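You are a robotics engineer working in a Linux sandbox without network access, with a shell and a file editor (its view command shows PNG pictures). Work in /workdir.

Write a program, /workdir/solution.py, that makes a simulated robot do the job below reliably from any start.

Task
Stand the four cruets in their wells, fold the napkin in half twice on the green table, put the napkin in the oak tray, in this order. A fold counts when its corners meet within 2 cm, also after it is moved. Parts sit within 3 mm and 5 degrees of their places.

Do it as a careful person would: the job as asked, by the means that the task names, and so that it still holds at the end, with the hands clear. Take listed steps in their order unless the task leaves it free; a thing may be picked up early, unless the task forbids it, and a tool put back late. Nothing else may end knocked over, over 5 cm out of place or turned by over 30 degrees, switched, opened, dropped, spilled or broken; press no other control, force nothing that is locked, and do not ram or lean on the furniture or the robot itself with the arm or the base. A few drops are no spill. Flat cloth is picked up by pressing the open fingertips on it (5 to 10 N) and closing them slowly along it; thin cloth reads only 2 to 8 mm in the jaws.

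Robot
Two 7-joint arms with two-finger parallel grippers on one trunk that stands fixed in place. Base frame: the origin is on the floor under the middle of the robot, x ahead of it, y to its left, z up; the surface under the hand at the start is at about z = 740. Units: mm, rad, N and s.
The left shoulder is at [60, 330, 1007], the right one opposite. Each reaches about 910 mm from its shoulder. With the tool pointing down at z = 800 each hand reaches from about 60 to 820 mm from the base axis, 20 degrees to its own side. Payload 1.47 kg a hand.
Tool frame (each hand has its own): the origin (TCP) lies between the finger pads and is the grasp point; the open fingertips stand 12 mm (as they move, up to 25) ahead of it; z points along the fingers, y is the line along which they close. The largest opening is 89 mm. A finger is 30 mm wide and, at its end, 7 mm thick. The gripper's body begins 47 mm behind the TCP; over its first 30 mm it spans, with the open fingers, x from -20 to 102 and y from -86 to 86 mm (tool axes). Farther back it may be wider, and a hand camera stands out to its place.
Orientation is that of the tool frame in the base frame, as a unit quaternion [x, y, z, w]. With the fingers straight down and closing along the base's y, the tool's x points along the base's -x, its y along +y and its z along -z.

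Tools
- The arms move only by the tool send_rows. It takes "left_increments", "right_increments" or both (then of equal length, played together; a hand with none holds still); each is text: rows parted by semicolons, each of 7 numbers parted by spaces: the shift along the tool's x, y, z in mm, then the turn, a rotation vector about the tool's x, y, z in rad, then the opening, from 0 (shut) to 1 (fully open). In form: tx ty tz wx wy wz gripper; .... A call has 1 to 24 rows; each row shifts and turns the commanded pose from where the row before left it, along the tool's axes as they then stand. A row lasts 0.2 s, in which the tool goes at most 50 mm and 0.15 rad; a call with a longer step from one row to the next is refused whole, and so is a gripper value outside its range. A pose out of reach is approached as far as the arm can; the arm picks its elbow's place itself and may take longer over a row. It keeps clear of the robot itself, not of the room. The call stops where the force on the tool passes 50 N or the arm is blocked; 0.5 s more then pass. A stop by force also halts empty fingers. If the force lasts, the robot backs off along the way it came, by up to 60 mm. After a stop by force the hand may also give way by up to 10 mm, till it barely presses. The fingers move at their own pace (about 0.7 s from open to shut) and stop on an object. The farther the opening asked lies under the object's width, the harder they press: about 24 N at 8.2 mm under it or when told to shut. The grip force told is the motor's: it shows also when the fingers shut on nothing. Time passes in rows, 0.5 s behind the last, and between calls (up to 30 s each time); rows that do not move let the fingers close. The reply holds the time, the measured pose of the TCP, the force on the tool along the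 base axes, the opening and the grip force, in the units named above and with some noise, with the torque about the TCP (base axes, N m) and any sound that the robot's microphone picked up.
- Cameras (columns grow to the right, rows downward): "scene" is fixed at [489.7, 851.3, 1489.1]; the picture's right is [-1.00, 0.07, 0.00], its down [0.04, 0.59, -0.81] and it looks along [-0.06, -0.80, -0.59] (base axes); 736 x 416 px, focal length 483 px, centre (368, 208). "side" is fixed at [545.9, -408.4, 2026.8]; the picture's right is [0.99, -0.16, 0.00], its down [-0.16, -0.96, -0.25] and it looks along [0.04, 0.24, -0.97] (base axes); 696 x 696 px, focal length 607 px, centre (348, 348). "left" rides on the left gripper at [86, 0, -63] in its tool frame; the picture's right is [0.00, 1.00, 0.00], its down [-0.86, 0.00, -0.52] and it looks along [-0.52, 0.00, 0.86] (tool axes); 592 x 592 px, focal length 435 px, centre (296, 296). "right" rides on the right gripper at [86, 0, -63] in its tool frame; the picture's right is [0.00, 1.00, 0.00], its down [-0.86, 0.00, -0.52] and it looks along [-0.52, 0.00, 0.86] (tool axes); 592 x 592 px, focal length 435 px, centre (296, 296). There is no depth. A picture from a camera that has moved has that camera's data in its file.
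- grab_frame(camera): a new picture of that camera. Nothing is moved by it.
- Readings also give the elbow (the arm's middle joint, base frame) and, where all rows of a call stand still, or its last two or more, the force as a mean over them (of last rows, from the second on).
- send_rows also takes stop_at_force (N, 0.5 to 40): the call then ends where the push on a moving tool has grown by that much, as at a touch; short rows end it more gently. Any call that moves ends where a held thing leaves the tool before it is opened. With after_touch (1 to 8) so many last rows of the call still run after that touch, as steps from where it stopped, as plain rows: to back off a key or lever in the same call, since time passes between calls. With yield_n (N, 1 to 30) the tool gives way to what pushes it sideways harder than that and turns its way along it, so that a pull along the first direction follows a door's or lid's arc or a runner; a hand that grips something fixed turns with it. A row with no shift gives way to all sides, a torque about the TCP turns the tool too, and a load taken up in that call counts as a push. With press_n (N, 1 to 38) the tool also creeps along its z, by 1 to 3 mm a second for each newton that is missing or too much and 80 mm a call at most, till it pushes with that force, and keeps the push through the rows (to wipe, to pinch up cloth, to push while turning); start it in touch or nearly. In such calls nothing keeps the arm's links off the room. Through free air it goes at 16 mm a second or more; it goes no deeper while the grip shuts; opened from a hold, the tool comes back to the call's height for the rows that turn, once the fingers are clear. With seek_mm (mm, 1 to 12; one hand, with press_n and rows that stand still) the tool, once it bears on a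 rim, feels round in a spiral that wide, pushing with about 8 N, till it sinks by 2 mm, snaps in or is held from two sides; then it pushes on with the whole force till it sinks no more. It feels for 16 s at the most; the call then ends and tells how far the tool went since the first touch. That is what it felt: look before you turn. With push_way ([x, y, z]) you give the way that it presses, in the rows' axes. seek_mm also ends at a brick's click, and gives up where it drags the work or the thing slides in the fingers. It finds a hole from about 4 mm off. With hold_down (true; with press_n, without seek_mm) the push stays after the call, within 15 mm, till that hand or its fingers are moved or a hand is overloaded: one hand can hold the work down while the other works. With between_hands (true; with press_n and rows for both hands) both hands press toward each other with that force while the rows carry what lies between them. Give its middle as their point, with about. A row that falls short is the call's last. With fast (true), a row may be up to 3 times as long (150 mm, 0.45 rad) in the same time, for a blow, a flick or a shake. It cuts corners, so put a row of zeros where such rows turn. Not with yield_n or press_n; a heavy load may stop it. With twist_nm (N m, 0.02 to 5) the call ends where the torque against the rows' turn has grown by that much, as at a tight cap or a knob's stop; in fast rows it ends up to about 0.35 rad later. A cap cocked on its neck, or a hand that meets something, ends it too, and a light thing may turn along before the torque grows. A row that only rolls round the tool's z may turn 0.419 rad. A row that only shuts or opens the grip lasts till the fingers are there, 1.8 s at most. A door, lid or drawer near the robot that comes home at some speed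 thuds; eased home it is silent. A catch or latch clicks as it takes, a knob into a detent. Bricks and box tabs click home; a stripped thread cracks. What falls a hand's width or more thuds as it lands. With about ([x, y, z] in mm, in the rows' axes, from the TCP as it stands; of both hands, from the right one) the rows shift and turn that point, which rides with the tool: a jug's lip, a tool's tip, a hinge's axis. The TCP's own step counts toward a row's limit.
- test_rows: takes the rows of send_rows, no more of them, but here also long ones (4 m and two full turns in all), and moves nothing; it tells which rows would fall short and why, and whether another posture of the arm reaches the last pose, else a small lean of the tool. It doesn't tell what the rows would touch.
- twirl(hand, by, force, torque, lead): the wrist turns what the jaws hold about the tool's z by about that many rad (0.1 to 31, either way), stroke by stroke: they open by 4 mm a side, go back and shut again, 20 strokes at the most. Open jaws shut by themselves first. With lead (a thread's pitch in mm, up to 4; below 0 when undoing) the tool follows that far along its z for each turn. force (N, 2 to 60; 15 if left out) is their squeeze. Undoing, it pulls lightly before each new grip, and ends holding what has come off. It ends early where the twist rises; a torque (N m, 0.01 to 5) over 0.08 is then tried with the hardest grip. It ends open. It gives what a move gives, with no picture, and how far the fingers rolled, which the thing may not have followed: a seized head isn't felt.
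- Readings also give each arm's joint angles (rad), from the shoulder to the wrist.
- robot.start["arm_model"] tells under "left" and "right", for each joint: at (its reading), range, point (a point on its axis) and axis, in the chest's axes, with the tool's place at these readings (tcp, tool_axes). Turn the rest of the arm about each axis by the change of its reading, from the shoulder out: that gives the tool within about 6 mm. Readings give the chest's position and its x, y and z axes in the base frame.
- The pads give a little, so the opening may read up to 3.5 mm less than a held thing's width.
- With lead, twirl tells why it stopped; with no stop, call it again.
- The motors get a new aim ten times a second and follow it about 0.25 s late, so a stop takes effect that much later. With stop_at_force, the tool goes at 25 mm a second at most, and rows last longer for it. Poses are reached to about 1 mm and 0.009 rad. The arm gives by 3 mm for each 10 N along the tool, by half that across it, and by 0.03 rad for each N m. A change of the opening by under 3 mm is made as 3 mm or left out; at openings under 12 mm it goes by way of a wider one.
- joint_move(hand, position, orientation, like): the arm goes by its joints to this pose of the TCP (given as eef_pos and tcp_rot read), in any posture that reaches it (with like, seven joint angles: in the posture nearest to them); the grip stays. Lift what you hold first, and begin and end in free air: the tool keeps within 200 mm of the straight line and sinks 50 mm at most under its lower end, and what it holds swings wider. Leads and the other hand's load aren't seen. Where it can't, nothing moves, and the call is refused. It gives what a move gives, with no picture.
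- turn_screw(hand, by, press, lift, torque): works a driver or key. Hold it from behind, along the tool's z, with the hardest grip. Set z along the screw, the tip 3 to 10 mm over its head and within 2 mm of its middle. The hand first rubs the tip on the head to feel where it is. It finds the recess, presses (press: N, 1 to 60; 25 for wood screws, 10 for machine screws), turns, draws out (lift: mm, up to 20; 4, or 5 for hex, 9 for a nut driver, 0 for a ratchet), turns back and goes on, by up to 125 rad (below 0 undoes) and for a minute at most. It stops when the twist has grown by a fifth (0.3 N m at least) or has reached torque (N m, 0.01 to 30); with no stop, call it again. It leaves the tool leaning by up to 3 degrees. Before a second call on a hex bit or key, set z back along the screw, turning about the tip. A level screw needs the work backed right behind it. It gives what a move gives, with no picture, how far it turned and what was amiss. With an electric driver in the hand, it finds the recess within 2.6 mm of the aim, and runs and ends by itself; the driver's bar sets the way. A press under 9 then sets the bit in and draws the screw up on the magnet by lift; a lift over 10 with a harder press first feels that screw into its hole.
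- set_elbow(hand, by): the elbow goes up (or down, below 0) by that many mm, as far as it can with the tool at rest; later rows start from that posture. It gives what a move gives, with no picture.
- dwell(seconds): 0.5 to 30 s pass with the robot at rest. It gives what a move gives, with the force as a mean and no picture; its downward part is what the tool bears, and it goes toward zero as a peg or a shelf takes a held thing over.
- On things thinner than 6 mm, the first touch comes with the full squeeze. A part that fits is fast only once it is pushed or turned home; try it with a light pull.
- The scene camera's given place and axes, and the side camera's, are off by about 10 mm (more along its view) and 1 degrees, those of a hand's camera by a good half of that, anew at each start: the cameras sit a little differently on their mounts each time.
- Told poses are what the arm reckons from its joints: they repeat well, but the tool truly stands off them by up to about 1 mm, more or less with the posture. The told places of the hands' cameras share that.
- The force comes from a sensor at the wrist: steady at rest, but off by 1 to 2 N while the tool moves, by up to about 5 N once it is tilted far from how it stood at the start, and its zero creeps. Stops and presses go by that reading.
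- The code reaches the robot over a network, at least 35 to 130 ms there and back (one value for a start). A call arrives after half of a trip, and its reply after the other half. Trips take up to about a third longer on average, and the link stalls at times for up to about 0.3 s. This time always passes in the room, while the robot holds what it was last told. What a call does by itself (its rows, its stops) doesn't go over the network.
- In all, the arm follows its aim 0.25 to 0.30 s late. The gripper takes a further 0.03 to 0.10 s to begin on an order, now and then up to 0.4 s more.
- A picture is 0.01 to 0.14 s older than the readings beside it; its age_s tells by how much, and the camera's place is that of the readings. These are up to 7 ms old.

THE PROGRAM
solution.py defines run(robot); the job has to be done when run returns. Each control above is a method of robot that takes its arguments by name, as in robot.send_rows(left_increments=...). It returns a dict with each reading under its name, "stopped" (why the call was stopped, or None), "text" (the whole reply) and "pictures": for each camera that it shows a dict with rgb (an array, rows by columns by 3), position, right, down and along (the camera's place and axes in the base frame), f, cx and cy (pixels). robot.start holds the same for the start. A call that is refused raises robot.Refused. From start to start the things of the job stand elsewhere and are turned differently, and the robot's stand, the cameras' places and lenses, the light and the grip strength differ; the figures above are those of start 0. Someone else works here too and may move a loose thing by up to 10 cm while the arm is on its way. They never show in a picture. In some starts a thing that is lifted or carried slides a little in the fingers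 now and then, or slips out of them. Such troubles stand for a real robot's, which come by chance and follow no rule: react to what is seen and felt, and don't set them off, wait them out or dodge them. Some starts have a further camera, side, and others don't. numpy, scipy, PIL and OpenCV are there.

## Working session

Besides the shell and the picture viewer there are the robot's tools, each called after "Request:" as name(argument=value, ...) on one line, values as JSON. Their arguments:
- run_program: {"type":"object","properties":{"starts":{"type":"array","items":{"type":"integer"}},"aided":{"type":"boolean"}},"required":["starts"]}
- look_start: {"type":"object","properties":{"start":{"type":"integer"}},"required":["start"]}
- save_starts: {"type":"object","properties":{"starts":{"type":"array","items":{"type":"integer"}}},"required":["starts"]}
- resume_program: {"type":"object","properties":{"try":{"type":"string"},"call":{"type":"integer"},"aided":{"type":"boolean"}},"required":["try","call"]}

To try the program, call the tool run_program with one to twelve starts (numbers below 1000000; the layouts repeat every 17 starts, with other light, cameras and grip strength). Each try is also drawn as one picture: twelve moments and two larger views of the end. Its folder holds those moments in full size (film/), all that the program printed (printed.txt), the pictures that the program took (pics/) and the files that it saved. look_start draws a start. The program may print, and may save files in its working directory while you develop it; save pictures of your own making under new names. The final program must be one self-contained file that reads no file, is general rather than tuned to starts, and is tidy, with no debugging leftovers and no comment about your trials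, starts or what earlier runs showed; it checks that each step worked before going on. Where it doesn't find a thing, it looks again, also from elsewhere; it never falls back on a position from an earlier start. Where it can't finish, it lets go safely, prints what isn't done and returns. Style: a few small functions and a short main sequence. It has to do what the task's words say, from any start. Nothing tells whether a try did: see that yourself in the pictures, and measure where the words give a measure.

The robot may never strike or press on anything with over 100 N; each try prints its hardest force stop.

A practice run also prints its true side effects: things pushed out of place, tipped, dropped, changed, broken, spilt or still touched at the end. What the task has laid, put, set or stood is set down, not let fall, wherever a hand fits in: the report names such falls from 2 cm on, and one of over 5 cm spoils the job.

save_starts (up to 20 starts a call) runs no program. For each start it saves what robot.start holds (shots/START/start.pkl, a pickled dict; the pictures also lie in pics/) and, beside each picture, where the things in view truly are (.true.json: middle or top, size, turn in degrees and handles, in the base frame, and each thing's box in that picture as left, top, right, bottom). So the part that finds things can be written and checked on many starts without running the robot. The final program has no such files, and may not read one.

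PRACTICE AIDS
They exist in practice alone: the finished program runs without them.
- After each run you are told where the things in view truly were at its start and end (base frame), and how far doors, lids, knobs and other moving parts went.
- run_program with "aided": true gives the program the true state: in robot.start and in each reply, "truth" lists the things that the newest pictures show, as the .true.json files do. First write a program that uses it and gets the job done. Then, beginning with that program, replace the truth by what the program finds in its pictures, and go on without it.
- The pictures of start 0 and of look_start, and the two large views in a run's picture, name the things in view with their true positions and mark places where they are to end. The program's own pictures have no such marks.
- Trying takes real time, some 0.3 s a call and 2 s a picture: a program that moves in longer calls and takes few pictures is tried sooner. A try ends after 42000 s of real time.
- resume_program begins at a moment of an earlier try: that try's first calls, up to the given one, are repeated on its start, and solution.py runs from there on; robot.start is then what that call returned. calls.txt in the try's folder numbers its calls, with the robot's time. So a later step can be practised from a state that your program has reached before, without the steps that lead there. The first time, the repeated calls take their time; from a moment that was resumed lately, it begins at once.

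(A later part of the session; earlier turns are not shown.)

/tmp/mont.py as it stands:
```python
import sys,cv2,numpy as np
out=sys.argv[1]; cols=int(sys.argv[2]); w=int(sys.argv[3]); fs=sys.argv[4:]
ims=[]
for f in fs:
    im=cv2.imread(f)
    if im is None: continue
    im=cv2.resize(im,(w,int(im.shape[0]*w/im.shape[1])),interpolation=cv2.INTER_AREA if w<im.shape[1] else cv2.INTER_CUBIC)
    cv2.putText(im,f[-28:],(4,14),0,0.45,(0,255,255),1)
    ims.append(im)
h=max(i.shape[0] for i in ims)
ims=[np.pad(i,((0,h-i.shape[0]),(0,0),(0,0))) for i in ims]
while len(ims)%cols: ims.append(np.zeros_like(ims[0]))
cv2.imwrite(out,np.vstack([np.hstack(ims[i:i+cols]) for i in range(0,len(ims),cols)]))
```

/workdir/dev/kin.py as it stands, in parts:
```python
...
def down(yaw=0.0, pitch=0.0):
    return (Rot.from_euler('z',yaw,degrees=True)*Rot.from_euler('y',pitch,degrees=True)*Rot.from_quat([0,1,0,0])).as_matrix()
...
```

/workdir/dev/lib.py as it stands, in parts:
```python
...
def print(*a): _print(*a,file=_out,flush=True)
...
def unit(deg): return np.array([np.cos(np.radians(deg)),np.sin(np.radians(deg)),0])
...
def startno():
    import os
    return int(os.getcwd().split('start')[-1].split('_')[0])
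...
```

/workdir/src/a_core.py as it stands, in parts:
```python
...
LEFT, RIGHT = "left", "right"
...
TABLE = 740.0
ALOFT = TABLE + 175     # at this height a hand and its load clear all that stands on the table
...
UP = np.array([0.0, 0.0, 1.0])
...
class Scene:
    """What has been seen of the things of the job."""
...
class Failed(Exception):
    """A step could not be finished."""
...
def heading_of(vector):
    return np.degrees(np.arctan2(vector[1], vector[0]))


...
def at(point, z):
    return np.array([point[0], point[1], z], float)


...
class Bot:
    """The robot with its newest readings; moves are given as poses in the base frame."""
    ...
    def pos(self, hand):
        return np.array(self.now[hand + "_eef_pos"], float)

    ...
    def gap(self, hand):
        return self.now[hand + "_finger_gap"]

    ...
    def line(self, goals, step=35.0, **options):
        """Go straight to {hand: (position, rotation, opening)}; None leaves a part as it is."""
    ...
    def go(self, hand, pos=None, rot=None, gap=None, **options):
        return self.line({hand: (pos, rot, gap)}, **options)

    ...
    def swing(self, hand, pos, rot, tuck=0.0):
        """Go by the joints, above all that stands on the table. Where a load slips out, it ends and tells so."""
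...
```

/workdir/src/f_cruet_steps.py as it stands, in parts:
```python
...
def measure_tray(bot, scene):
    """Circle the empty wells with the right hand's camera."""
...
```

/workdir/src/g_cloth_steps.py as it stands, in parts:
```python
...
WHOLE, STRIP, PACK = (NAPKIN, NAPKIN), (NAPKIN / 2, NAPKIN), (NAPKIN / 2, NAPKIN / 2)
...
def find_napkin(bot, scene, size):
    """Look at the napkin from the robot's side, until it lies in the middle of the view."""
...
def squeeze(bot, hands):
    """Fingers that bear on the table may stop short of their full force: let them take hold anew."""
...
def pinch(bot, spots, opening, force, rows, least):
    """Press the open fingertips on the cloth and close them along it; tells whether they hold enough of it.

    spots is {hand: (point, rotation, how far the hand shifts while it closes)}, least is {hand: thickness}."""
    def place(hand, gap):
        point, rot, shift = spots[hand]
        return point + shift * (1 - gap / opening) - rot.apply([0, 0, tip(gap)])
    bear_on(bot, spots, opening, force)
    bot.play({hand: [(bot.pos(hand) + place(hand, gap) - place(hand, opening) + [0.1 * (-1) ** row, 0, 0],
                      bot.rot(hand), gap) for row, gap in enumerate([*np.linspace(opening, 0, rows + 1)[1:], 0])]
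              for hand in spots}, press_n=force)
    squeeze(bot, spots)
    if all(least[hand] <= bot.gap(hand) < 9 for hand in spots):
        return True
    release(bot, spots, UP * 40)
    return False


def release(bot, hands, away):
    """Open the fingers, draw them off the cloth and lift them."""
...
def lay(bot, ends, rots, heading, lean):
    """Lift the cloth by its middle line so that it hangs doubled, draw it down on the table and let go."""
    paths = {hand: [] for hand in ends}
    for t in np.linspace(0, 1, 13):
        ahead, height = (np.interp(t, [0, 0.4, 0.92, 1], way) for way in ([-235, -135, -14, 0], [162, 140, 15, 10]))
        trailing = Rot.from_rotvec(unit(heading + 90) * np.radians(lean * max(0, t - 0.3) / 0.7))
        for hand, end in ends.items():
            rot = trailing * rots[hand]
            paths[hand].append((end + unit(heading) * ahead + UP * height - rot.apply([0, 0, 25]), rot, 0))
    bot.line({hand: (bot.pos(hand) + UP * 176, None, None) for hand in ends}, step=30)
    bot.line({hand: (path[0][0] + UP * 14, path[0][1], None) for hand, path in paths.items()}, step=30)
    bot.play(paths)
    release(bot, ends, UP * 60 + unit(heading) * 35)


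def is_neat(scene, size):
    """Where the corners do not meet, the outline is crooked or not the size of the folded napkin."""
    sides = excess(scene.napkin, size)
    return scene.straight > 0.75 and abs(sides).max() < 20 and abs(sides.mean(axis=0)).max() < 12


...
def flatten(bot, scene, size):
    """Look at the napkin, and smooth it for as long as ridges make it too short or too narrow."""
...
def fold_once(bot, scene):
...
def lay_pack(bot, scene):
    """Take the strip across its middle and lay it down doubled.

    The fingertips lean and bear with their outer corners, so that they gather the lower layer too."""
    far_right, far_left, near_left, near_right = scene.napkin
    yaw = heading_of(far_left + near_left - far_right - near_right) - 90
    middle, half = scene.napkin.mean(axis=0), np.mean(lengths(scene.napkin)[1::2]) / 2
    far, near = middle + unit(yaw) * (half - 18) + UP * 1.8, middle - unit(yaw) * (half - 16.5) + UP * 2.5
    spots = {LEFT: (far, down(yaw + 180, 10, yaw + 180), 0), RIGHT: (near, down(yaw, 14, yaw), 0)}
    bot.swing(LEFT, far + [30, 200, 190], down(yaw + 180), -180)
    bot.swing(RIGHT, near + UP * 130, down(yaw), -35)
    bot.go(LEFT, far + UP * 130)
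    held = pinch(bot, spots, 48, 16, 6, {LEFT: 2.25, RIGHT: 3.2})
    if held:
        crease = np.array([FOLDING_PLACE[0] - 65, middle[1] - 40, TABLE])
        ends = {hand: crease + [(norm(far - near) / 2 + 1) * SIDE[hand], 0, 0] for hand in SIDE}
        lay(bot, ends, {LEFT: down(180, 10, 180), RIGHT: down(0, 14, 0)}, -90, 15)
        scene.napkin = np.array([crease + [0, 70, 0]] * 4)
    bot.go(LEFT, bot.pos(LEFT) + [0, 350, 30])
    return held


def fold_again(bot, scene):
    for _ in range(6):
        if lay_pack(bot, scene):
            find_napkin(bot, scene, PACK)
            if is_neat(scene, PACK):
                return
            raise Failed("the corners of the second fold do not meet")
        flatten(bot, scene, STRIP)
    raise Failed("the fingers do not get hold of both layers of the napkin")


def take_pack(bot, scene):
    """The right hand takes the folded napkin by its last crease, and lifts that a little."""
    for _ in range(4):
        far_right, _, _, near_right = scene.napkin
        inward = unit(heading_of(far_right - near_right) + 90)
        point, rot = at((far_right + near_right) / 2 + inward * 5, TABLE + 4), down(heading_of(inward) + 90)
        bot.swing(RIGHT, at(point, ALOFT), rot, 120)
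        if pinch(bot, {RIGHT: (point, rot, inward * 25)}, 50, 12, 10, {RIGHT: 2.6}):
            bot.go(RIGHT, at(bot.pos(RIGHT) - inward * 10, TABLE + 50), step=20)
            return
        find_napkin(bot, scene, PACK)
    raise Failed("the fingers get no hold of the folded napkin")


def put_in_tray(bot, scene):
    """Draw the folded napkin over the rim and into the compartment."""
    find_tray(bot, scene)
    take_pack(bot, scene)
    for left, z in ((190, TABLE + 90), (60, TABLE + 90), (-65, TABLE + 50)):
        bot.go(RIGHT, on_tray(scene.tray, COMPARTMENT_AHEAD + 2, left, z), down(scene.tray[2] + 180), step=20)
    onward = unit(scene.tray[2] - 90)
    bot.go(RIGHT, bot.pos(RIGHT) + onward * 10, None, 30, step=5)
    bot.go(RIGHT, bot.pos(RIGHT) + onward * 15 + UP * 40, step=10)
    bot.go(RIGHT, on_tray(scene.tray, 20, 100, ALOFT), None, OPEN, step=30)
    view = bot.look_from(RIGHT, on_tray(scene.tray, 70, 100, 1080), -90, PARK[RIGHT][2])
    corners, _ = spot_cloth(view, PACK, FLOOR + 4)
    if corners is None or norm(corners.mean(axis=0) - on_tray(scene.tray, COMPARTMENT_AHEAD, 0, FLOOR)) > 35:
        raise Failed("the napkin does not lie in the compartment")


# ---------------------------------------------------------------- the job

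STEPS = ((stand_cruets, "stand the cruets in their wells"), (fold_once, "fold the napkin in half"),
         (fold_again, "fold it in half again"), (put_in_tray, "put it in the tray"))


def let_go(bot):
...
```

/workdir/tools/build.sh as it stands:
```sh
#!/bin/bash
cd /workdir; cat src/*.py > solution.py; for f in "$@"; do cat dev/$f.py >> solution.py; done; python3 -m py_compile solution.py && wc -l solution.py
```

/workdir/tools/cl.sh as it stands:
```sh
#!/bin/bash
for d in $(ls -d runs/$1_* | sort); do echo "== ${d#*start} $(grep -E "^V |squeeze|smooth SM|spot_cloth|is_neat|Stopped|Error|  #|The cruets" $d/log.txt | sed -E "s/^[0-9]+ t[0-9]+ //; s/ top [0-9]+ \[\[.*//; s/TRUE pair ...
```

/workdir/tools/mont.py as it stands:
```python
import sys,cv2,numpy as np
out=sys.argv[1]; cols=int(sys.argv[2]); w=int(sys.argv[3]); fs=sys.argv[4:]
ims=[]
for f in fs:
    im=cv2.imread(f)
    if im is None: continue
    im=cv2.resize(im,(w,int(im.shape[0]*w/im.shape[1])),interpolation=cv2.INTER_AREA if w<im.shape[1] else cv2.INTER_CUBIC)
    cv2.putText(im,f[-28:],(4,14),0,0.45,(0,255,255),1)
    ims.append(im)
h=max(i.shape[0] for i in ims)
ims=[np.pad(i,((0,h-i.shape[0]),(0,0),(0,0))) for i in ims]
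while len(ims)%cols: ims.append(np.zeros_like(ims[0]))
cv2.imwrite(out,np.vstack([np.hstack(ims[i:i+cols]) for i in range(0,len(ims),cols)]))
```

```bash
cd /workdir && python3 - <<'E'
p='src/g_cloth_steps.py'
s=open(p).read()
s=s.replace('''    squeeze(bot, spots)
    if all(least[hand] <= bot.gap(hand) < 9 for hand in spots):
        return True
''','''    squeeze(bot, spots)
    bot.line({hand: (bot.pos(hand) + UP * 18, None, None) for hand in spots})     # only off the table do they shut fully
    if all(least[hand] <= bot.gap(hand) < 9 and bot.now[hand + "_grasp_force"] > 13 for hand in spots):
        return True
''')
s=s.replace("bot.line({hand: (bot.pos(hand) + UP * 176, None, None) for hand in ends}, step=30)","bot.line({hand: (bot.pos(hand) + UP * 158, None, None) for hand in ends}, step=30)")
s=s.replace("{LEFT: 2.25, RIGHT: 3.2}","{LEFT: 2.25, RIGHT: 3.1}")
s=s.replace('''     # only off the table do they shut fully
''','''
''')
s=s.replace('''    spots is {hand: (point, rotation, how far the hand shifts while it closes)}, least is {hand: thickness}."""
''','''    That is judged after a small lift, since friction on the table can hold the fingers apart.
    spots is {hand: (point, rotation, how far the hand shifts while it closes)}, least is {hand: thickness}."""
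''')
open(p,'w').write(s)
E
sed -n '/^def pinch/,/^def lay(/p' src/g_cloth_steps.py
cat > dev/e30.py <<'E'


def _run(robot):
    bot,scene=Bot(robot),Scene(); measure_tray(bot,scene)
    real=globals()['pinch']; n={46:1,48:startno()%2,50:startno()%3}
    def fake(b,sp,o,f,r,l):
        n[o]+=1
        ok=real(b,sp,o,f,r,{LEFT:99,RIGHT:99} if n[o]==1 else l)
        return ok
    globals()['pinch']=fake
    try: fold_once(bot,scene); fold_again(bot,scene); put_in_tray(bot,scene)
    except Failed as e: print('Stopped',e)
E
tools/build.sh log e30; python3 -c "
print([s for s in range(3577,3620) if s%17 in (2,4,6,8,9,11,14,16)][:12])"
```

```text
def pinch(bot, spots, opening, force, rows, least):
    """Press the open fingertips on the cloth and close them along it; tells whether they hold enough of it.

    That is judged after a small lift, since friction on the table can hold the fingers apart.
    spots is {hand: (point, rotation, how far the hand shifts while it closes)}, least is {hand: thickness}."""
    def place(hand, gap):
        point, rot, shift = spots[hand]
        return point + shift * (1 - gap / opening) - rot.apply([0, 0, tip(gap)])
    bear_on(bot, spots, opening, force)
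    bot.play({hand: [(bot.pos(hand) + place(hand, gap) - place(hand, opening) + [0.1 * (-1) ** row, 0, 0],
                      bot.rot(hand), gap) for row, gap in enumerate([*np.linspace(opening, 0, rows + 1)[1:], 0])]
              for hand in spots}, press_n=force)
    squeeze(bot, spots)
    bot.line({hand: (bot.pos(hand) + UP * 18, None, None) for hand in spots})
    if all(least[hand] <= bot.gap(hand) < 9 and bot.now[hand + "_grasp_force"] > 13 for hand in spots):
        return True
    release(bot, spots, UP * 40)
    return False


def release(bot, hands, away):
    """Open the fingers, draw them off the cloth and lift them."""
    for _ in range(2):
        if not bot.line({hand: (bot.pos(hand) + UP * 3, None, 24) for hand in hands}):
            break
    bot.line({hand: (bot.pos(hand) + away, None, 24) for hand in hands}, step=30)
    upright = {hand: down(heading_of(bot.rot(hand).apply([-1, 0, 0]))) for hand in hands}
    bot.line({hand: (at(bot.pos(hand), ALOFT), upright[hand], OPEN) for hand in hands})


def lay(bot, ends, rots, heading, lean):
1282 solution.py
[3578, 3579, 3581, 3584, 3586, 3589, 3591, 3593, 3595, 3596, 3598, 3601]
```

Request:
run_program(starts=[3578,3579,3581,3584,3586,3589,3591,3593,3595,3596,3598,3601], aided=true)

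```text
start 3578: the program ran to its end; ended at 251 s after 136 calls; force stops 0; side effects: none; picture: runs/047_start3578/film.png
truly, at the start (base frame, mm): salt shaker middle [315.0, 330.0, 771.0], turned -113.0 degrees; pepper shaker middle [484.0, 406.0, 773.0], turned 5.0 degrees; vinegar cruet middle [437.0, 273.0, 785.0], turned 61.0 degrees; oil cruet middle [549.0, 380.0, 785.0], turned -164.0 degrees; napkin middle [428.0, 4.0, 741.0], its own corners [[613.0, -146.0, 741.0], [577.0, 188.0, 741.0], [243.0, 152.0, 741.0], [275.0, -177.0, 741.0]], 100% lying open; green table top [595.0, -33.0, 740.0], turned 90.0 degrees; oak tray top [374.0, -330.0, 748.0], turned 90.0 degrees; oak tray middle [410.0, -330.0, 752.0], turned -90.0 degrees; tray leaflet middle [802.0, -276.0, 873.0], turned -79.0 degrees
truly, at the end (base frame, mm): salt shaker middle [315.0, 330.0, 771.0], turned -113.0 degrees; pepper shaker middle [484.0, 406.0, 773.0], turned 5.0 degrees; vinegar cruet middle [437.0, 273.0, 785.0], turned 61.0 degrees; oil cruet middle [549.0, 380.0, 785.0], turned -164.0 degrees; napkin middle [376.0, -340.0, 750.0], its own corners [[295.0, -260.0, 750.0], [295.0, -260.0, 751.0], [293.0, -262.0, 751.0], [297.0, -261.0, 749.0]], 26% lying open; green table top [595.0, -33.0, 740.0], turned 90.0 degrees; oak tray top [374.0, -330.0, 748.0], turned 90.0 degrees; oak tray middle [410.0, -330.0, 752.0], turned -90.0 degrees; tray leaflet middle [802.0, -276.0, 873.0], turned -79.0 degrees

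start 3579: the program ran to its end; ended at 176 s after 109 calls; force stops 0; side effects: none; picture: runs/047_start3579/film.png
truly, at the start (base frame, mm): salt shaker middle [593.0, 268.0, 771.0], turned 112.0 degrees; pepper shaker middle [343.0, 316.0, 773.0], turned -168.0 degrees; vinegar cruet middle [490.0, 387.0, 785.0], turned 1.0 degrees; oil cruet middle [766.0, 340.0, 785.0], turned -51.0 degrees; napkin middle [447.0, 63.0, 741.0], its own corners [[642.0, -74.0, 741.0], [583.0, 257.0, 741.0], [253.0, 198.0, 741.0], [307.0, -129.0, 741.0]], 100% lying open; green table top [645.0, -33.0, 740.0], turned 90.0 degrees; oak tray top [424.0, -330.0, 748.0], turned 90.0 degrees; oak tray middle [460.0, -330.0, 752.0], turned -90.0 degrees
truly, at the end (base frame, mm): salt shaker middle [593.0, 268.0, 771.0], turned 112.0 degrees; pepper shaker middle [343.0, 316.0, 773.0], turned -168.0 degrees; vinegar cruet middle [490.0, 387.0, 785.0], turned 1.0 degrees; oil cruet middle [766.0, 340.0, 785.0], turned -51.0 degrees; napkin middle [425.0, -329.0, 751.0], its own corners [[353.0, -243.0, 749.0], [351.0, -242.0, 750.0], [351.0, -240.0, 751.0], [352.0, -245.0, 749.0]], 25% lying open; green table top [645.0, -33.0, 740.0], turned 90.0 degrees; oak tray top [424.0, -330.0, 748.0], turned 90.0 degrees; oak tray middle [460.0, -330.0, 752.0], turned -90.0 degrees; tray leaflet middle [850.0, -193.0, 873.0], turned -98.0 degrees

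start 3581: the program ran to its end; ended at 171 s after 98 calls; force stops 0; side effects: none; picture: runs/047_start3581/film.png
truly, at the start (base frame, mm): salt shaker middle [424.0, 228.0, 771.0], turned 151.0 degrees; pepper shaker middle [724.0, 218.0, 773.0], turned 13.0 degrees; vinegar cruet middle [520.0, 232.0, 785.0], turned 95.0 degrees; oil cruet middle [713.0, 292.0, 785.0], turned -131.0 degrees; napkin middle [518.0, 11.0, 741.0], its own corners [[707.0, -134.0, 741.0], [661.0, 200.0, 741.0], [329.0, 154.0, 741.0], [371.0, -174.0, 741.0]], 100% lying open; green table top [695.0, -33.0, 740.0], turned 90.0 degrees; oak tray top [474.0, -330.0, 748.0], turned 90.0 degrees; oak tray middle [510.0, -330.0, 752.0], turned -90.0 degrees
truly, at the end (base frame, mm): salt shaker middle [424.0, 228.0, 771.0], turned 151.0 degrees; pepper shaker middle [724.0, 218.0, 773.0], turned 13.0 degrees; vinegar cruet middle [520.0, 232.0, 785.0], turned 95.0 degrees; oil cruet middle [713.0, 292.0, 785.0], turned -131.0 degrees; napkin middle [475.0, -327.0, 750.0], its own corners [[400.0, -243.0, 749.0], [397.0, -242.0, 750.0], [397.0, -242.0, 751.0], [398.0, -247.0, 749.0]], 27% lying open; green table top [695.0, -33.0, 740.0], turned 90.0 degrees; oak tray top [474.0, -330.0, 748.0], turned 90.0 degrees; oak tray middle [510.0, -330.0, 752.0], turned -90.0 degrees; tray leaflet middle [928.0, -227.0, 873.0], turned -94.0 degrees

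start 3584: the program ran to its end; ended at 241 s after 133 calls; force stops 0; side effects: none; picture: runs/047_start3584/film.png
truly, at the start (base frame, mm): salt shaker middle [550.0, 281.0, 771.0], turned -129.0 degrees; pepper shaker middle [653.0, 342.0, 773.0], turned 91.0 degrees; vinegar cruet middle [408.0, 330.0, 785.0], turned 123.0 degrees; oil cruet middle [737.0, 279.0, 785.0], turned -90.0 degrees; napkin middle [521.0, 6.0, 741.0], its own corners [[701.0, -150.0, 741.0], [675.0, 186.0, 741.0], [341.0, 160.0, 741.0], [363.0, -171.0, 741.0]], 100% lying open; green table top [695.0, -33.0, 740.0], turned 90.0 degrees; oak tray top [474.0, -330.0, 748.0], turned 90.0 degrees; oak tray middle [510.0, -330.0, 752.0], turned -90.0 degrees
truly, at the end (base frame, mm): salt shaker middle [550.0, 281.0, 771.0], turned -129.0 degrees; pepper shaker middle [653.0, 342.0, 773.0], turned 91.0 degrees; vinegar cruet middle [408.0, 330.0, 785.0], turned 123.0 degrees; oil cruet middle [737.0, 279.0, 785.0], turned -90.0 degrees; napkin middle [475.0, -332.0, 750.0], its own corners [[403.0, -246.0, 749.0], [397.0, -247.0, 750.0], [394.0, -248.0, 751.0], [403.0, -250.0, 749.0]], 26% lying open; green table top [695.0, -33.0, 740.0], turned 90.0 degrees; oak tray top [474.0, -330.0, 748.0], turned 90.0 degrees; oak tray middle [510.0, -330.0, 752.0], turned -90.0 degrees; tray leaflet middle [840.0, -302.0, 873.0], turned -93.0 degrees

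start 3586: the program ran to its end; ended at 400 s after 233 calls; force stops 0; side effects: none; picture: runs/047_start3586/film.png
truly, at the start (base frame, mm): salt shaker middle [389.0, 217.0, 771.0], turned 177.0 degrees; pepper shaker middle [458.0, 300.0, 773.0], turned -67.0 degrees; vinegar cruet middle [601.0, 383.0, 785.0], turned -100.0 degrees; oil cruet middle [683.0, 265.0, 785.0], turned 56.0 degrees; napkin middle [578.0, 68.0, 742.0], its own corners [[768.0, -73.0, 741.0], [723.0, 249.0, 741.0], [390.0, 204.0, 740.0], [432.0, -116.0, 741.0]], 98% lying open; green table top [745.0, -33.0, 740.0], turned 90.0 degrees; oak tray top [524.0, -330.0, 748.0], turned 90.0 degrees; oak tray middle [560.0, -330.0, 752.0], turned -90.0 degrees
truly, at the end (base frame, mm): salt shaker middle [389.0, 217.0, 771.0], turned 177.0 degrees; pepper shaker middle [458.0, 300.0, 773.0], turned -67.0 degrees; vinegar cruet middle [601.0, 383.0, 785.0], turned -100.0 degrees; oil cruet middle [683.0, 265.0, 785.0], turned 55.0 degrees; napkin middle [525.0, -329.0, 751.0], its own corners [[451.0, -243.0, 749.0], [446.0, -243.0, 750.0], [447.0, -248.0, 751.0], [451.0, -250.0, 749.0]], 26% lying open; green table top [745.0, -33.0, 740.0], turned 90.0 degrees; oak tray top [524.0, -330.0, 748.0], turned 90.0 degrees; oak tray middle [560.0, -330.0, 752.0], turned -90.0 degrees; tray leaflet middle [978.0, -222.0, 873.0], turned -94.0 degrees

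start 3589: the program ran to its end; ended at 320 s after 181 calls; force stops 0; side effects: none; picture: runs/047_start3589/film.png
truly, at the start (base frame, mm): salt shaker middle [296.0, 328.0, 771.0], turned -48.0 degrees; pepper shaker middle [296.0, 390.0, 773.0], turned -177.0 degrees; vinegar cruet middle [480.0, 376.0, 785.0], turned 64.0 degrees; oil cruet middle [706.0, 302.0, 785.0], turned 84.0 degrees; napkin middle [445.0, 82.0, 741.0], its own corners [[636.0, -60.0, 741.0], [586.0, 273.0, 741.0], [254.0, 222.0, 741.0], [300.0, -105.0, 741.0]], 100% lying open; green table top [595.0, 17.0, 740.0], turned 90.0 degrees; oak tray top [374.0, -280.0, 748.0], turned 90.0 degrees; oak tray middle [410.0, -280.0, 752.0], turned -90.0 degrees; tray leaflet middle [816.0, -183.0, 873.0], turned -99.0 degrees
truly, at the end (base frame, mm): salt shaker middle [296.0, 328.0, 771.0], turned -48.0 degrees; pepper shaker middle [296.0, 390.0, 773.0], turned -177.0 degrees; vinegar cruet middle [480.0, 376.0, 785.0], turned 64.0 degrees; oil cruet middle [706.0, 302.0, 785.0], turned 84.0 degrees; napkin middle [373.0, -277.0, 750.0], its own corners [[297.0, -194.0, 749.0], [296.0, -193.0, 750.0], [293.0, -195.0, 751.0], [296.0, -198.0, 749.0]], 26% lying open; green table top [595.0, 17.0, 740.0], turned 90.0 degrees; oak tray top [374.0, -280.0, 748.0], turned 90.0 degrees; oak tray middle [410.0, -280.0, 752.0], turned -90.0 degrees; tray leaflet middle [816.0, -183.0, 873.0], turned -99.0 degrees

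start 3591: the program ran to its end; ended at 210 s after 111 calls; force stops 0; side effects: none; picture: runs/047_start3591/film.png
truly, at the start (base frame, mm): salt shaker middle [575.0, 254.0, 771.0], turned 114.0 degrees; pepper shaker middle [456.0, 369.0, 773.0], turned 58.0 degrees; vinegar cruet middle [428.0, 229.0, 785.0], turned -125.0 degrees; oil cruet middle [605.0, 356.0, 785.0], turned -62.0 degrees; napkin middle [563.0, 6.0, 741.0], its own corners [[766.0, -120.0, 741.0], [689.0, 204.0, 741.0], [362.0, 130.0, 741.0], [434.0, -193.0, 741.0]], 100% lying open; green table top [745.0, -33.0, 740.0], turned 90.0 degrees; oak tray top [524.0, -330.0, 748.0], turned 90.0 degrees; oak tray middle [560.0, -330.0, 752.0], turned -90.0 degrees
truly, at the end (base frame, mm): salt shaker middle [575.0, 254.0, 771.0], turned 114.0 degrees; pepper shaker middle [456.0, 369.0, 773.0], turned 58.0 degrees; vinegar cruet middle [428.0, 229.0, 785.0], turned -125.0 degrees; oil cruet middle [605.0, 356.0, 785.0], turned -62.0 degrees; napkin middle [522.0, -329.0, 750.0], its own corners [[445.0, -246.0, 749.0], [445.0, -247.0, 751.0], [443.0, -246.0, 752.0], [445.0, -249.0, 749.0]], 25% lying open; green table top [745.0, -33.0, 740.0], turned 90.0 degrees; oak tray top [524.0, -330.0, 748.0], turned 90.0 degrees; oak tray middle [560.0, -330.0, 752.0], turned -90.0 degrees; tray leaflet middle [968.0, -187.0, 873.0], turned -73.0 degrees

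start 3593: the program ran to its end; ended at 180 s after 100 calls; force stops 0; side effects: none; picture: runs/047_start3593/film.png
truly, at the start (base frame, mm): salt shaker middle [663.0, 227.0, 771.0], turned 57.0 degrees; pepper shaker middle [487.0, 255.0, 773.0], turned 172.0 degrees; vinegar cruet middle [361.0, 366.0, 785.0], turned -7.0 degrees; oil cruet middle [251.0, 401.0, 785.0], turned -129.0 degrees; napkin middle [408.0, 55.0, 741.0], its own corners [[592.0, -96.0, 741.0], [558.0, 238.0, 741.0], [224.0, 204.0, 741.0], [254.0, -125.0, 741.0]], 100% lying open; green table top [595.0, -33.0, 740.0], turned 90.0 degrees; oak tray top [374.0, -330.0, 748.0], turned 90.0 degrees; oak tray middle [410.0, -330.0, 752.0], turned -90.0 degrees; tray leaflet middle [780.0, -297.0, 873.0], turned -95.0 degrees
truly, at the end (base frame, mm): salt shaker middle [663.0, 227.0, 771.0], turned 57.0 degrees; pepper shaker middle [487.0, 255.0, 773.0], turned 172.0 degrees; vinegar cruet middle [361.0, 366.0, 785.0], turned -7.0 degrees; oil cruet middle [251.0, 401.0, 785.0], turned -129.0 degrees; napkin middle [376.0, -331.0, 750.0], its own corners [[301.0, -247.0, 750.0], [298.0, -247.0, 751.0], [297.0, -247.0, 752.0], [301.0, -251.0, 749.0]], 26% lying open; green table top [595.0, -33.0, 740.0], turned 90.0 degrees; oak tray top [374.0, -330.0, 748.0], turned 90.0 degrees; oak tray middle [410.0, -330.0, 752.0], turned -90.0 degrees; tray leaflet middle [780.0, -297.0, 873.0], turned -95.0 degrees

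start 3595: the program ran to its end; ended at 175 s after 100 calls; force stops 0; side effects: none; picture: runs/047_start3595/film.png
truly, at the start (base frame, mm): salt shaker middle [315.0, 330.0, 771.0], turned -113.0 degrees; pepper shaker middle [484.0, 406.0, 773.0], turned 5.0 degrees; vinegar cruet middle [437.0, 273.0, 785.0], turned 61.0 degrees; oil cruet middle [549.0, 380.0, 785.0], turned -164.0 degrees; napkin middle [428.0, 4.0, 741.0], its own corners [[613.0, -146.0, 741.0], [577.0, 188.0, 741.0], [243.0, 152.0, 741.0], [275.0, -177.0, 741.0]], 100% lying open; green table top [595.0, -33.0, 740.0], turned 90.0 degrees; oak tray top [374.0, -330.0, 748.0], turned 90.0 degrees; oak tray middle [410.0, -330.0, 752.0], turned -90.0 degrees
truly, at the end (base frame, mm): salt shaker middle [315.0, 330.0, 771.0], turned -113.0 degrees; pepper shaker middle [484.0, 406.0, 773.0], turned 5.0 degrees; vinegar cruet middle [437.0, 273.0, 785.0], turned 61.0 degrees; oil cruet middle [549.0, 380.0, 785.0], turned -164.0 degrees; napkin middle [378.0, -330.0, 751.0], its own corners [[306.0, -242.0, 749.0], [304.0, -241.0, 750.0], [303.0, -242.0, 751.0], [304.0, -249.0, 749.0]], 26% lying open; green table top [595.0, -33.0, 740.0], turned 90.0 degrees; oak tray top [374.0, -330.0, 748.0], turned 90.0 degrees; oak tray middle [410.0, -330.0, 752.0], turned -90.0 degrees; tray leaflet middle [802.0, -276.0, 873.0], turned -79.0 degrees

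start 3596: the program ran to its end; ended at 326 s after 176 calls; force stops 0; side effects: none; picture: runs/047_start3596/film.png
truly, at the start (base frame, mm): salt shaker middle [593.0, 268.0, 771.0], turned 111.0 degrees; pepper shaker middle [343.0, 316.0, 773.0], turned -168.0 degrees; vinegar cruet middle [490.0, 387.0, 785.0], turned 0.0 degrees; oil cruet middle [766.0, 340.0, 785.0], turned -51.0 degrees; napkin middle [447.0, 63.0, 741.0], its own corners [[642.0, -75.0, 741.0], [583.0, 256.0, 741.0], [254.0, 198.0, 741.0], [307.0, -129.0, 741.0]], 100% lying open; green table top [645.0, -33.0, 740.0], turned 90.0 degrees; oak tray top [424.0, -330.0, 748.0], turned 90.0 degrees; oak tray middle [460.0, -330.0, 752.0], turned -90.0 degrees; tray leaflet middle [850.0, -193.0, 873.0], turned -98.0 degrees
truly, at the end (base frame, mm): salt shaker middle [593.0, 268.0, 771.0], turned 111.0 degrees; pepper shaker middle [343.0, 316.0, 773.0], turned -168.0 degrees; vinegar cruet middle [490.0, 387.0, 785.0], turned 0.0 degrees; oil cruet middle [766.0, 340.0, 785.0], turned -51.0 degrees; napkin middle [425.0, -327.0, 750.0], its own corners [[347.0, -244.0, 750.0], [345.0, -244.0, 751.0], [344.0, -244.0, 751.0], [348.0, -248.0, 749.0]], 27% lying open; green table top [645.0, -33.0, 740.0], turned 90.0 degrees; oak tray top [424.0, -330.0, 748.0], turned 90.0 degrees; oak tray middle [460.0, -330.0, 752.0], turned -90.0 degrees; tray leaflet middle [850.0, -193.0, 873.0], turned -98.0 degrees

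start 3598: the program ran to its end; ended at 261 s after 132 calls; force stops 0; side effects: none; picture: runs/047_start3598/film.png
truly, at the start (base frame, mm): salt shaker middle [424.0, 228.0, 771.0], turned 151.0 degrees; pepper shaker middle [724.0, 218.0, 773.0], turned 13.0 degrees; vinegar cruet middle [520.0, 232.0, 785.0], turned 95.0 degrees; oil cruet middle [714.0, 292.0, 785.0], turned -131.0 degrees; napkin middle [518.0, 11.0, 741.0], its own corners [[707.0, -134.0, 741.0], [661.0, 199.0, 741.0], [329.0, 154.0, 741.0], [370.0, -175.0, 741.0]], 100% lying open; green table top [695.0, -33.0, 740.0], turned 90.0 degrees; oak tray top [474.0, -330.0, 748.0], turned 90.0 degrees; oak tray middle [510.0, -330.0, 752.0], turned -90.0 degrees
truly, at the end (base frame, mm): salt shaker middle [424.0, 228.0, 771.0], turned 151.0 degrees; pepper shaker middle [724.0, 218.0, 773.0], turned 13.0 degrees; vinegar cruet middle [520.0, 232.0, 785.0], turned 95.0 degrees; oil cruet middle [714.0, 292.0, 785.0], turned -131.0 degrees; napkin middle [475.0, -328.0, 750.0], its own corners [[400.0, -245.0, 749.0], [394.0, -245.0, 750.0], [394.0, -246.0, 751.0], [397.0, -251.0, 749.0]], 27% lying open; green table top [695.0, -33.0, 740.0], turned 90.0 degrees; oak tray top [474.0, -330.0, 748.0], turned 90.0 degrees; oak tray middle [510.0, -330.0, 752.0], turned -90.0 degrees; tray leaflet middle [928.0, -227.0, 873.0], turned -94.0 degrees

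start 3601: the program ran to its end; ended at 167 s after 96 calls; force stops 0; side effects: none; picture: runs/047_start3601/film.png
truly, at the start (base frame, mm): salt shaker middle [550.0, 281.0, 771.0], turned -129.0 degrees; pepper shaker middle [653.0, 342.0, 773.0], turned 91.0 degrees; vinegar cruet middle [408.0, 330.0, 785.0], turned 124.0 degrees; oil cruet middle [737.0, 279.0, 785.0], turned -90.0 degrees; napkin middle [521.0, 6.0, 741.0], its own corners [[701.0, -150.0, 741.0], [675.0, 186.0, 741.0], [341.0, 160.0, 741.0], [363.0, -170.0, 741.0]], 100% lying open; green table top [695.0, -33.0, 740.0], turned 90.0 degrees; oak tray top [474.0, -330.0, 748.0], turned 90.0 degrees; oak tray middle [510.0, -330.0, 752.0], turned -90.0 degrees
truly, at the end (base frame, mm): salt shaker middle [550.0, 281.0, 771.0], turned -129.0 degrees; pepper shaker middle [653.0, 342.0, 773.0], turned 91.0 degrees; vinegar cruet middle [408.0, 330.0, 785.0], turned 124.0 degrees; oil cruet middle [737.0, 279.0, 785.0], turned -90.0 degrees; napkin middle [475.0, -330.0, 750.0], its own corners [[401.0, -244.0, 749.0], [398.0, -244.0, 750.0], [397.0, -244.0, 751.0], [400.0, -249.0, 749.0]], 26% lying open; green table top [695.0, -33.0, 740.0], turned 90.0 degrees; oak tray top [474.0, -330.0, 748.0], turned 90.0 degrees; oak tray middle [510.0, -330.0, 752.0], turned -90.0 degrees; tray leaflet middle [841.0, -302.0, 873.0], turned -93.0 degrees
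```

```bash
cd /workdir; tools/cl.sh 047 44 | sed -E 's/\[[0-9 .]+\] //g' | cut -c1-520; grep -h "  #" runs/047_*/log.txt | sed -E 's/^  # [0-9]+ [0-9.]+ //' | cut -c1-110 | sed -E 's/[0-9.]+/N/g' | sort | uniq -c | sort -rn | head; for d in runs/047_*; do echo "${d: -4} $(grep "\['pinch'\]" $d/all.txt | awk 'NR%2==0' | grep -oE 'gap [0-9.]+ [0-9.]+' | sed 's/gap //; s/ /@/' | tr '\n' ' ')"; done
```

```text
== 3578 0.90 T 339 336 all 475; 2.0 2.0;0.98 T 2 2 all 337;ok; 2.8 3.2;0.93 T 5 1 all 304;SM;0.86 T 3 1 all 337; 3.2 3.2;  # 104 200.3 ['release'] ['left hand out of;0.90 T 27 8 all 28;ok; 7.6;0.97 T 2 3 all 5;
== 3579 0.91 T 339 335 all 475; 1.9 1.9;0.97 T 3 2 all 339;ok; 2.8 4.0;  # 64 106.9 ['release'] ['left hand out of ;0.96 T 12 1 all 12;ok; 3.7;0.93 T 12 2 all 13; 3.1;1.00 T 2 2 all 5;
== 3581 0.89 T 338 335 all 475; 2.0 2.0;0.97 T 3 2 all 338;ok; 2.7 4.8;  # 68 122.6 ['release'] ['left hand out of ;0.97 T 12 2 all 12;ok; 3.2;0.93 T 4 1 all 5;
== 3584 0.90 T 339 335 all 475; 1.9 1.9;0.93 T 2 2 all 337;ok; 2.9 2.9;0.93 T 2 1 all 300;SM;0.88 T 3 1 all 336; 2.9 3.5;  # 104 194.2 ['release'] ['left hand out of;0.93 T 10 2 all 11;ok; 3.5;0.95 T 4 3 all 9;
== 3586 0.89 T 339 336 all 469;SM;0.88 T 335 326 all 467; 2.2 2.2;0.88 T 8 23 all 345;ok; 3.2 2.5;0.91 T 7 16 all 304;SM;0.80 T 6 16 all 342; 2.9 2.2;0.90 T 7 13 all 303;SM;0.88 T 6 13 all 339; 2.9 2.2;0.79 T 7 7 all 308;SM;0.87 T 6 7 all 338; 2.9 3.6;  # 202 353.5 ['release'] ['left hand out of;0.86 T 22 5 all 25;ok; 3.2;0.90 T 7 5 all 9;
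== 3589 0.92 T 339 336 all 475; 2.0 2.0;0.95 T 3 2 all 338;ok; 3.2 2.0;0.93 T 3 9 all 306;SM;0.90 T 2 3 all 337; 2.8 2.0;0.83 T 4 6 all 307;SM;0.88 T 2 6 all 337; 3.2 3.2;0.93 T 15 6 all 16;ok; 3.6;1.00 T 4 4 all 5;
== 3591 0.85 T 340 335 all 475; 2.0 2.0;0.94 T 1 3 all 338;ok; 2.8 5.2;  # 67 139.8 ['release'] ['left hand out of ;0.98 T 10 2 all 13;ok; 3.6;0.86 T 9 2 all 12; 3.6;0.97 T 3 2 all 5;
== 3593 0.90 T 339 336 all 475; 2.0 2.0;0.94 T 1 2 all 338;ok; 3.2 3.2;  # 68 130.3 ['release'] ['left hand out of ;0.93 T 15 1 all 15;ok; 3.2;1.00 T 4 1 all 6;
== 3595 0.90 T 339 336 all 475; 1.9 1.9;0.94 T 1 2 all 337;ok; 3.0 3.7;  # 67 125.1 ['release'] ['left hand out of ;0.97 T 16 1 all 16;ok; 3.3;0.93 T 7 2 all 8;
== 3596 0.91 T 339 334 all 474; 2.1 2.1;0.95 T 3 2 all 338;ok; 3.1 3.9;0.98 T 2 1 all 303;SM;0.92 T 2 1 all 337; 2.9 2.9;0.94 T 4 1 all 303;SM;0.88 T 3 2 all 337; 2.9 3.9;  # 145 276.0 ['release'] ['left hand out of;0.95 T 16 3 all 17;ok; 3.1;1.00 T 4 1 all 6;
== 3598 0.88 T 339 335 all 475; 2.0 2.0;0.94 T 2 2 all 338;ok; 3.3 3.6;0.99 T 2 2 all 303;SM;0.88 T 3 1 all 336; 3.3 3.6;  # 101 205.5 ['release'] ['left hand out of;0.92 T 18 1 all 18;ok; 3.6;0.98 T 7 1 all 7;
== 3601 0.89 T 339 335 all 475; 2.1 2.1;0.93 T 3 2 all 338;ok; 3.1 3.9;  # 64 110.6 ['release'] ['left hand out of ;0.92 T 13 2 all 13;ok; 3.1;0.92 T 5 1 all 6;
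     11 ['release'] ['left hand out of reach, approached as far as the arm can: row N (row N: the arm is stretched; sh
3578 2.0@27.5 2.0@27.8 2.8@19.9 2.8@21.4 3.2@18.8 3.2@16.9 3.2@27.3 
3579 1.9@27.8 1.9@28.0 2.8@27.5 4.0@27.5 3.1@27.9 3.1@27.8 
3581 2.0@27.6 2.0@27.1 2.7@27.8 3.6@28.2 3.2@28.2 
3584 1.9@23.9 1.9@22.7 2.9@24.7 1.9@18.8 2.9@26.7 3.5@27.0 3.2@26.7 
3586 2.2@22.2 2.2@27.7 3.2@17.1 2.5@28.4 2.9@28.2 2.2@18.2 2.9@28.2 2.2@25.2 2.9@27.9 3.6@27.7 2.9@27.8 
3589 2.0@27.8 2.0@28.4 2.8@19.6 2.0@24.9 2.8@19.7 2.0@27.7 3.2@20.9 3.2@28.1 3.2@27.4 
3591 2.0@28.0 2.0@25.4 2.8@28.1 3.6@28.5 3.6@28.3 3.2@27.6 
3593 2.0@23.2 2.0@24.6 3.2@20.1 3.2@28.2 3.2@27.8 
3595 1.9@21.9 1.9@27.7 3.0@28.1 3.7@28.4 3.0@28.0 
3596 2.1@28.1 2.1@28.0 3.1@19.8 3.6@18.3 2.9@27.7 2.3@18.5 2.9@18.4 3.6@27.7 3.1@28.2 
3598 2.0@28.0 2.0@27.8 3.3@20.7 3.6@27.9 2.6@21.2 3.6@28.0 3.6@17.4 
3601 2.1@27.6 2.1@28.0 2.9@23.1 3.9@27.2 3.1@28.1 
```

```bash
cd /workdir && cp -r src src_bak_047 && python3 - <<'E'
p='src/g_cloth_steps.py'
s=open(p).read()
a=s.index('def fold_again'); b=s.index('def take_pack'); c=s.index('def put_in_tray')
take='''def take_pack(bot, scene):
    """The right hand takes the folded napkin by its last crease and lifts that a little; gives the way to draw it."""
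    for _ in range(4):
        far_right, _, _, near_right = scene.napkin
        inward = unit(heading_of(far_right - near_right) + 90)
        point, rot = at((far_right + near_right) / 2 + inward * 5, TABLE + 4), down(heading_of(inward) + 90)
        bot.swing(RIGHT, at(point, ALOFT), rot, 120)
        if pinch(bot, {RIGHT: (point, rot, inward * 25)}, 50, 12, 10, {RIGHT: 2.6}):
            bot.go(RIGHT, at(bot.pos(RIGHT) - inward * 10, TABLE + 50), step=20)
            return -inward
        find_napkin(bot, scene, PACK)
    raise Failed("the fingers get no hold of the folded napkin")


def tauten(bot, scene):
    """Draw the folded napkin a little way along the table, which pulls the slack out of its lowest layer."""
    find_napkin(bot, scene, PACK)
    onward = take_pack(bot, scene)
    bot.go(RIGHT, at(bot.pos(RIGHT) + onward * 45, TABLE + 38), step=10)
    release(bot, [RIGHT], UP * 60 + onward * 20)
    scene.napkin = scene.napkin + onward * 40


def fold_again(bot, scene):
    for _ in range(6):
        if lay_pack(bot, scene):
            tauten(bot, scene)
            find_napkin(bot, scene, PACK)
            if is_neat(scene, PACK):
                return
            raise Failed("the corners of the second fold do not meet")
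        flatten(bot, scene, STRIP)
    raise Failed("the fingers do not get hold of both layers of the napkin")


'''
s=s[:a]+take+s[c:]
open(p,'w').write(s)
E
grep -nE "spot_cloth|find_tray|measure_tray" runs/047_start3578/log.txt | cut -c1-150; grep -E "^(10[5-9]|11[0-5]) " runs/047_start3578/calls.txt | tr '\n' ';'
```

```text
1:8 t14 find_tray [ 409.3 -326.2   -0.6] [-0.7  3.8 -0.6]
2:21 t30 measure_tray [ 409.7 -329.8    0.2] [-0.3  0.2  0.2] [ 1.  -1.7 -0.5  7.3  3.1  7.9]
3:27 t40 spot_cloth [[611, -144], [578, 180], [242, 153], [274, -177]] [326. 337. 332. 339.] 0.90 TRUE pairs 339 336 all 475 top 752 [[613, -146], [57
5:47 t86 spot_cloth [[588, -159], [588, 180], [422, 178], [418, -160]] [339. 166. 338. 169.] 0.98 TRUE pairs 2 2 all 337 top 743 [[422, -161], [422, 1
8:70 t130 spot_cloth [[586, -142], [587, 161], [422, 161], [418, -143]] [303. 165. 304. 168.] 0.93 TRUE pairs 5 1 all 304 top 771 [[419, -144], [421, 
10:85 t156 spot_cloth [[596, -154], [574, 181], [408, 177], [432, -160]] [336. 166. 337. 164.] 0.86 TRUE pairs 3 1 all 337 top 745 [[428, -161], [410,
13:113 t216 spot_cloth [[584, -43], [588, 126], [411, 122], [424, -53]] [169. 177. 176. 160.] 0.90 TRUE pairs 27 8 all 28 top 759 [[417, 121], [417, 1
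15:119 t223 find_tray [ 410.4 -329.7    0.1] [0.4 0.3 0.1]
17:136 t251 spot_cloth [[463, -431], [465, -257], [291, -259], [298, -431]] [174. 174. 173. 164.] 0.97 TRUE pairs 2 3 all 5 top 760 [[295, -260], [295
105 202.6 s send_rows;106 205.4 s send_rows;107 207.8 s joint_move;108 210.0 s joint_move;109 211.8 s joint_move;110 213.2 s joint_move;111 214.6 s joint_move;112 216.0 s joint_move;113 216.1 s grab_frame;114 217.7 s joint_move;115 219.0 s joint_move;
```

```bash
cd /workdir && cat > dev/e31.py <<'E'


def _run(robot):
    bot,scene=Bot(robot),Scene(); _B[0]=bot
    bot.mount[RIGHT][:]=[1,-1.7,-0.5,7.3,3.1,7.9]
    scene.tray=np.array([409.7,-329.8,0.2]); scene.napkin=np.array([[505,40,740.]]*4)
    tauten(bot,scene); find_napkin(bot,scene,PACK); is_neat(scene,PACK)
    put_in_tray(bot,scene)
E
tools/build.sh log e31
```

```text
1288 solution.py
```

Request:
resume_program(try="047_start3578", call=112, aided=true)

```text
start 3578: the program ran to its end; ended at 337 s after 84 calls; force stops 0; side effects: none; picture: runs/048_start3578/film.png
truly, at the start (base frame, mm): salt shaker middle [315.0, 330.0, 771.0], turned -113.0 degrees; pepper shaker middle [484.0, 406.0, 773.0], turned 5.0 degrees; vinegar cruet middle [437.0, 273.0, 785.0], turned 61.0 degrees; oil cruet middle [549.0, 380.0, 785.0], turned -164.0 degrees; napkin middle [428.0, 4.0, 741.0], its own corners [[613.0, -146.0, 741.0], [577.0, 188.0, 741.0], [243.0, 152.0, 741.0], [275.0, -177.0, 741.0]], 100% lying open; green table top [595.0, -33.0, 740.0], turned 90.0 degrees; oak tray top [374.0, -330.0, 748.0], turned 90.0 degrees; oak tray middle [410.0, -330.0, 752.0], turned -90.0 degrees; tray leaflet middle [802.0, -276.0, 873.0], turned -79.0 degrees
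truly, at the end (base frame, mm): salt shaker middle [315.0, 330.0, 771.0], turned -113.0 degrees; pepper shaker middle [484.0, 406.0, 773.0], turned 5.0 degrees; vinegar cruet middle [437.0, 273.0, 785.0], turned 61.0 degrees; oil cruet middle [549.0, 380.0, 785.0], turned -164.0 degrees; napkin middle [497.0, -7.0, 743.0], its own corners [[404.0, 62.0, 741.0], [405.0, 63.0, 742.0], [402.0, 53.0, 743.0], [400.0, 39.0, 741.0]], 26% lying open; green table top [595.0, -33.0, 740.0], turned 90.0 degrees; oak tray top [374.0, -330.0, 748.0], turned 90.0 degrees
```

```bash
cd /workdir; cut -c1-230 runs/048_start3578/log.txt | sed -E 's/spot_cloth \[\[.*\]\] \[/spot [/' ; grep -E "\['(pinch|squeeze|take_pack|release)'\]|\[\] " runs/048_start3578/all.txt | grep send_rows | sed -E 's/ el \[[^]]*\] q \[[^]]*\]//g; s/send_rows //' | cut -c1-110; python3 tools/mont.py /tmp/m.png 3 440 $(ls runs/048_start3578/pics/*.png | head -6)
```

```text
2 t217 spot [168. 177. 176. 161.] 0.93 TRUE pairs 27 8 all 28 top 759 [[417, 121], [417, 122], [412, 116], [409, 95]]
9 t229 squeeze ('r', 8.0, 25.1)
19 t242 spot [169. 172. 169. 164.] 0.82 TRUE pairs 26 9 all 28 top 761 [[415, 58], [415, 60], [412, 52], [409, 33]]
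19 t242 is_neat True
25 t249 find_tray [ 410.3 -329.6    0.1] [0.3 0.4 0.1]
31 t261 squeeze ('r', 8.0, 23.9)
39 t270 spot [166. 173. 168. 159.] 0.88 TRUE pairs 25 7 all 26 top 764 [[419, 57], [420, 58], [416, 52], [412, 33]]
46 t283 squeeze ('r', 2.4, 27.9)
54 t293 spot [146. 178. 182. 156.] 0.81 TRUE pairs 25 10 all 26 top 764 [[412, 58], [413, 59], [410, 50], [406, 34]]
61 t305 squeeze ('r', 12.0, 25.9)
69 t315 spot [165. 174. 177. 156.] 0.79 TRUE pairs 25 10 all 26 top 764 [[404, 58], [404, 59], [402, 49], [399, 34]]
76 t327 squeeze ('r', 12.0, 24.8)
84 t337 spot [162. 173. 168. 158.] 0.83 TRUE pairs 23 10 all 25 top 763 [[404, 62], [405, 63], [402, 53], [400, 39]]
Traceback (most recent call last):
  File "solution.py", line 1278, in run
    try: _run(robot)
         ~~~~^^^^^^^
  File "solution.py", line 1288, in _run
    put_in_tray(bot,scene)
    ~~~~~~~~~~~^^^^^^^^^^^
  File "solution.py", line 1253, in g
    try: r=f(*a,**k)
           ~^^^^^^^^
  File "solution.py", line 1175, in put_in_tray
    take_pack(bot, scene)
    ~~~~~~~~~^^^^^^^^^^^^
  File "solution.py", line 1253, in g
    try: r=f(*a,**k)
           ~^^^^^^^^
  File "solution.py", line 1148, in take_pack
    raise Failed("the fingers get no hold of the folded napkin")
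<run_path>.Failed: the fingers get no hold of the folded napkin

END real 817 t 336.6 TRUE pairs 23 10 all 25 top 763 [[404, 62], [405, 63], [402, 53], [400, 39]]
9 229.4 ['pinch'] r [507.1, -18.7, 769.1] F [0.9, -2.5, 13.0] gap 8.0 25.1
10 230.2 ['pinch'] r [502.8, -18.5, 778.6] F [-0.1, 0.4, 0.0] gap 3.6 13.2
11 231.0 ['take_pack'] r [503.4, -28.3, 789.4] F [0.0, -0.2, -0.6] gap 3.2 28.0
12 232.7 [] r [505.9, -72.0, 778.9] F [0.0, 0.2, 0.0] gap 3.2 28.1
13 234.0 ['release'] r [506.2, -72.7, 781.1] F [0.0, 0.2, -0.2] gap 24.4 0.0
14 235.3 ['release'] r [507.7, -92.9, 841.5] F [0.2, -0.3, -0.8] gap 24.4 0.1
15 236.7 ['release'] r [507.8, -93.5, 915.5] F [0.1, -0.2, -0.5] gap 88.8 0.0
31 260.6 ['pinch'] r [512.3, -74.0, 769.0] F [-0.5, -3.1, 13.8] gap 8.0 23.9
32 261.4 ['pinch'] r [508.8, -72.8, 778.5] F [0.0, -0.1, -0.3] gap 3.6 11.4
33 262.8 ['release'] r [508.7, -73.1, 781.3] F [-0.1, -0.2, -0.6] gap 24.4 0.1
34 263.8 ['release'] r [507.9, -73.1, 821.7] F [-0.2, 0.0, -0.3] gap 24.4 0.0
35 265.0 ['release'] r [508.8, -72.8, 915.3] F [-0.3, -0.3, -0.5] gap 88.8 0.0
46 282.9 ['pinch'] r [515.3, -72.6, 766.6] F [-0.3, -2.6, 11.4] gap 2.4 27.9
47 283.8 ['pinch'] r [511.3, -72.7, 777.8] F [0.0, -0.2, -0.6] gap 2.4 27.8
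48 285.1 ['release'] r [511.4, -72.1, 780.0] F [0.0, -0.2, -0.3] gap 23.6 0.1
49 286.2 ['release'] r [511.2, -72.1, 819.9] F [-0.1, 0.0, -0.3] gap 23.6 0.0
50 288.0 ['release'] r [512.1, -71.3, 915.6] F [0.1, -0.2, -0.7] gap 88.8 0.0
61 305.4 ['pinch'] r [511.4, -66.6, 767.0] F [1.4, -2.3, 11.4] gap 12.0 25.9
62 306.3 ['pinch'] r [507.7, -66.2, 777.7] F [0.1, 0.0, -0.5] gap 12.0 25.4
63 307.7 ['release'] r [507.9, -65.3, 780.8] F [-0.1, -0.1, -0.3] gap 24.0 0.1
64 308.7 ['release'] r [507.7, -65.4, 820.5] F [-0.1, -0.1, -0.2] gap 24.0 0.0
65 310.0 ['release'] r [508.0, -66.2, 915.2] F [0.1, 0.2, -0.2] gap 88.4 0.1
76 327.4 ['pinch'] r [516.7, -66.0, 767.1] F [0.4, -3.0, 13.0] gap 12.0 24.8
77 328.4 ['pinch'] r [512.2, -64.9, 777.1] F [0.0, -0.4, -0.5] gap 12.4 25.0
78 329.2 ['release'] r [512.4, -64.6, 780.6] F [-0.3, -0.1, -0.3] gap 24.4 0.2
79 330.2 ['release'] r [512.8, -64.9, 820.4] F [-0.4, 0.3, -0.2] gap 24.4 0.2
80 331.5 ['release'] r [513.1, -64.9, 914.1] F [-0.1, 0.2, -0.7] gap 88.8 0.1
```

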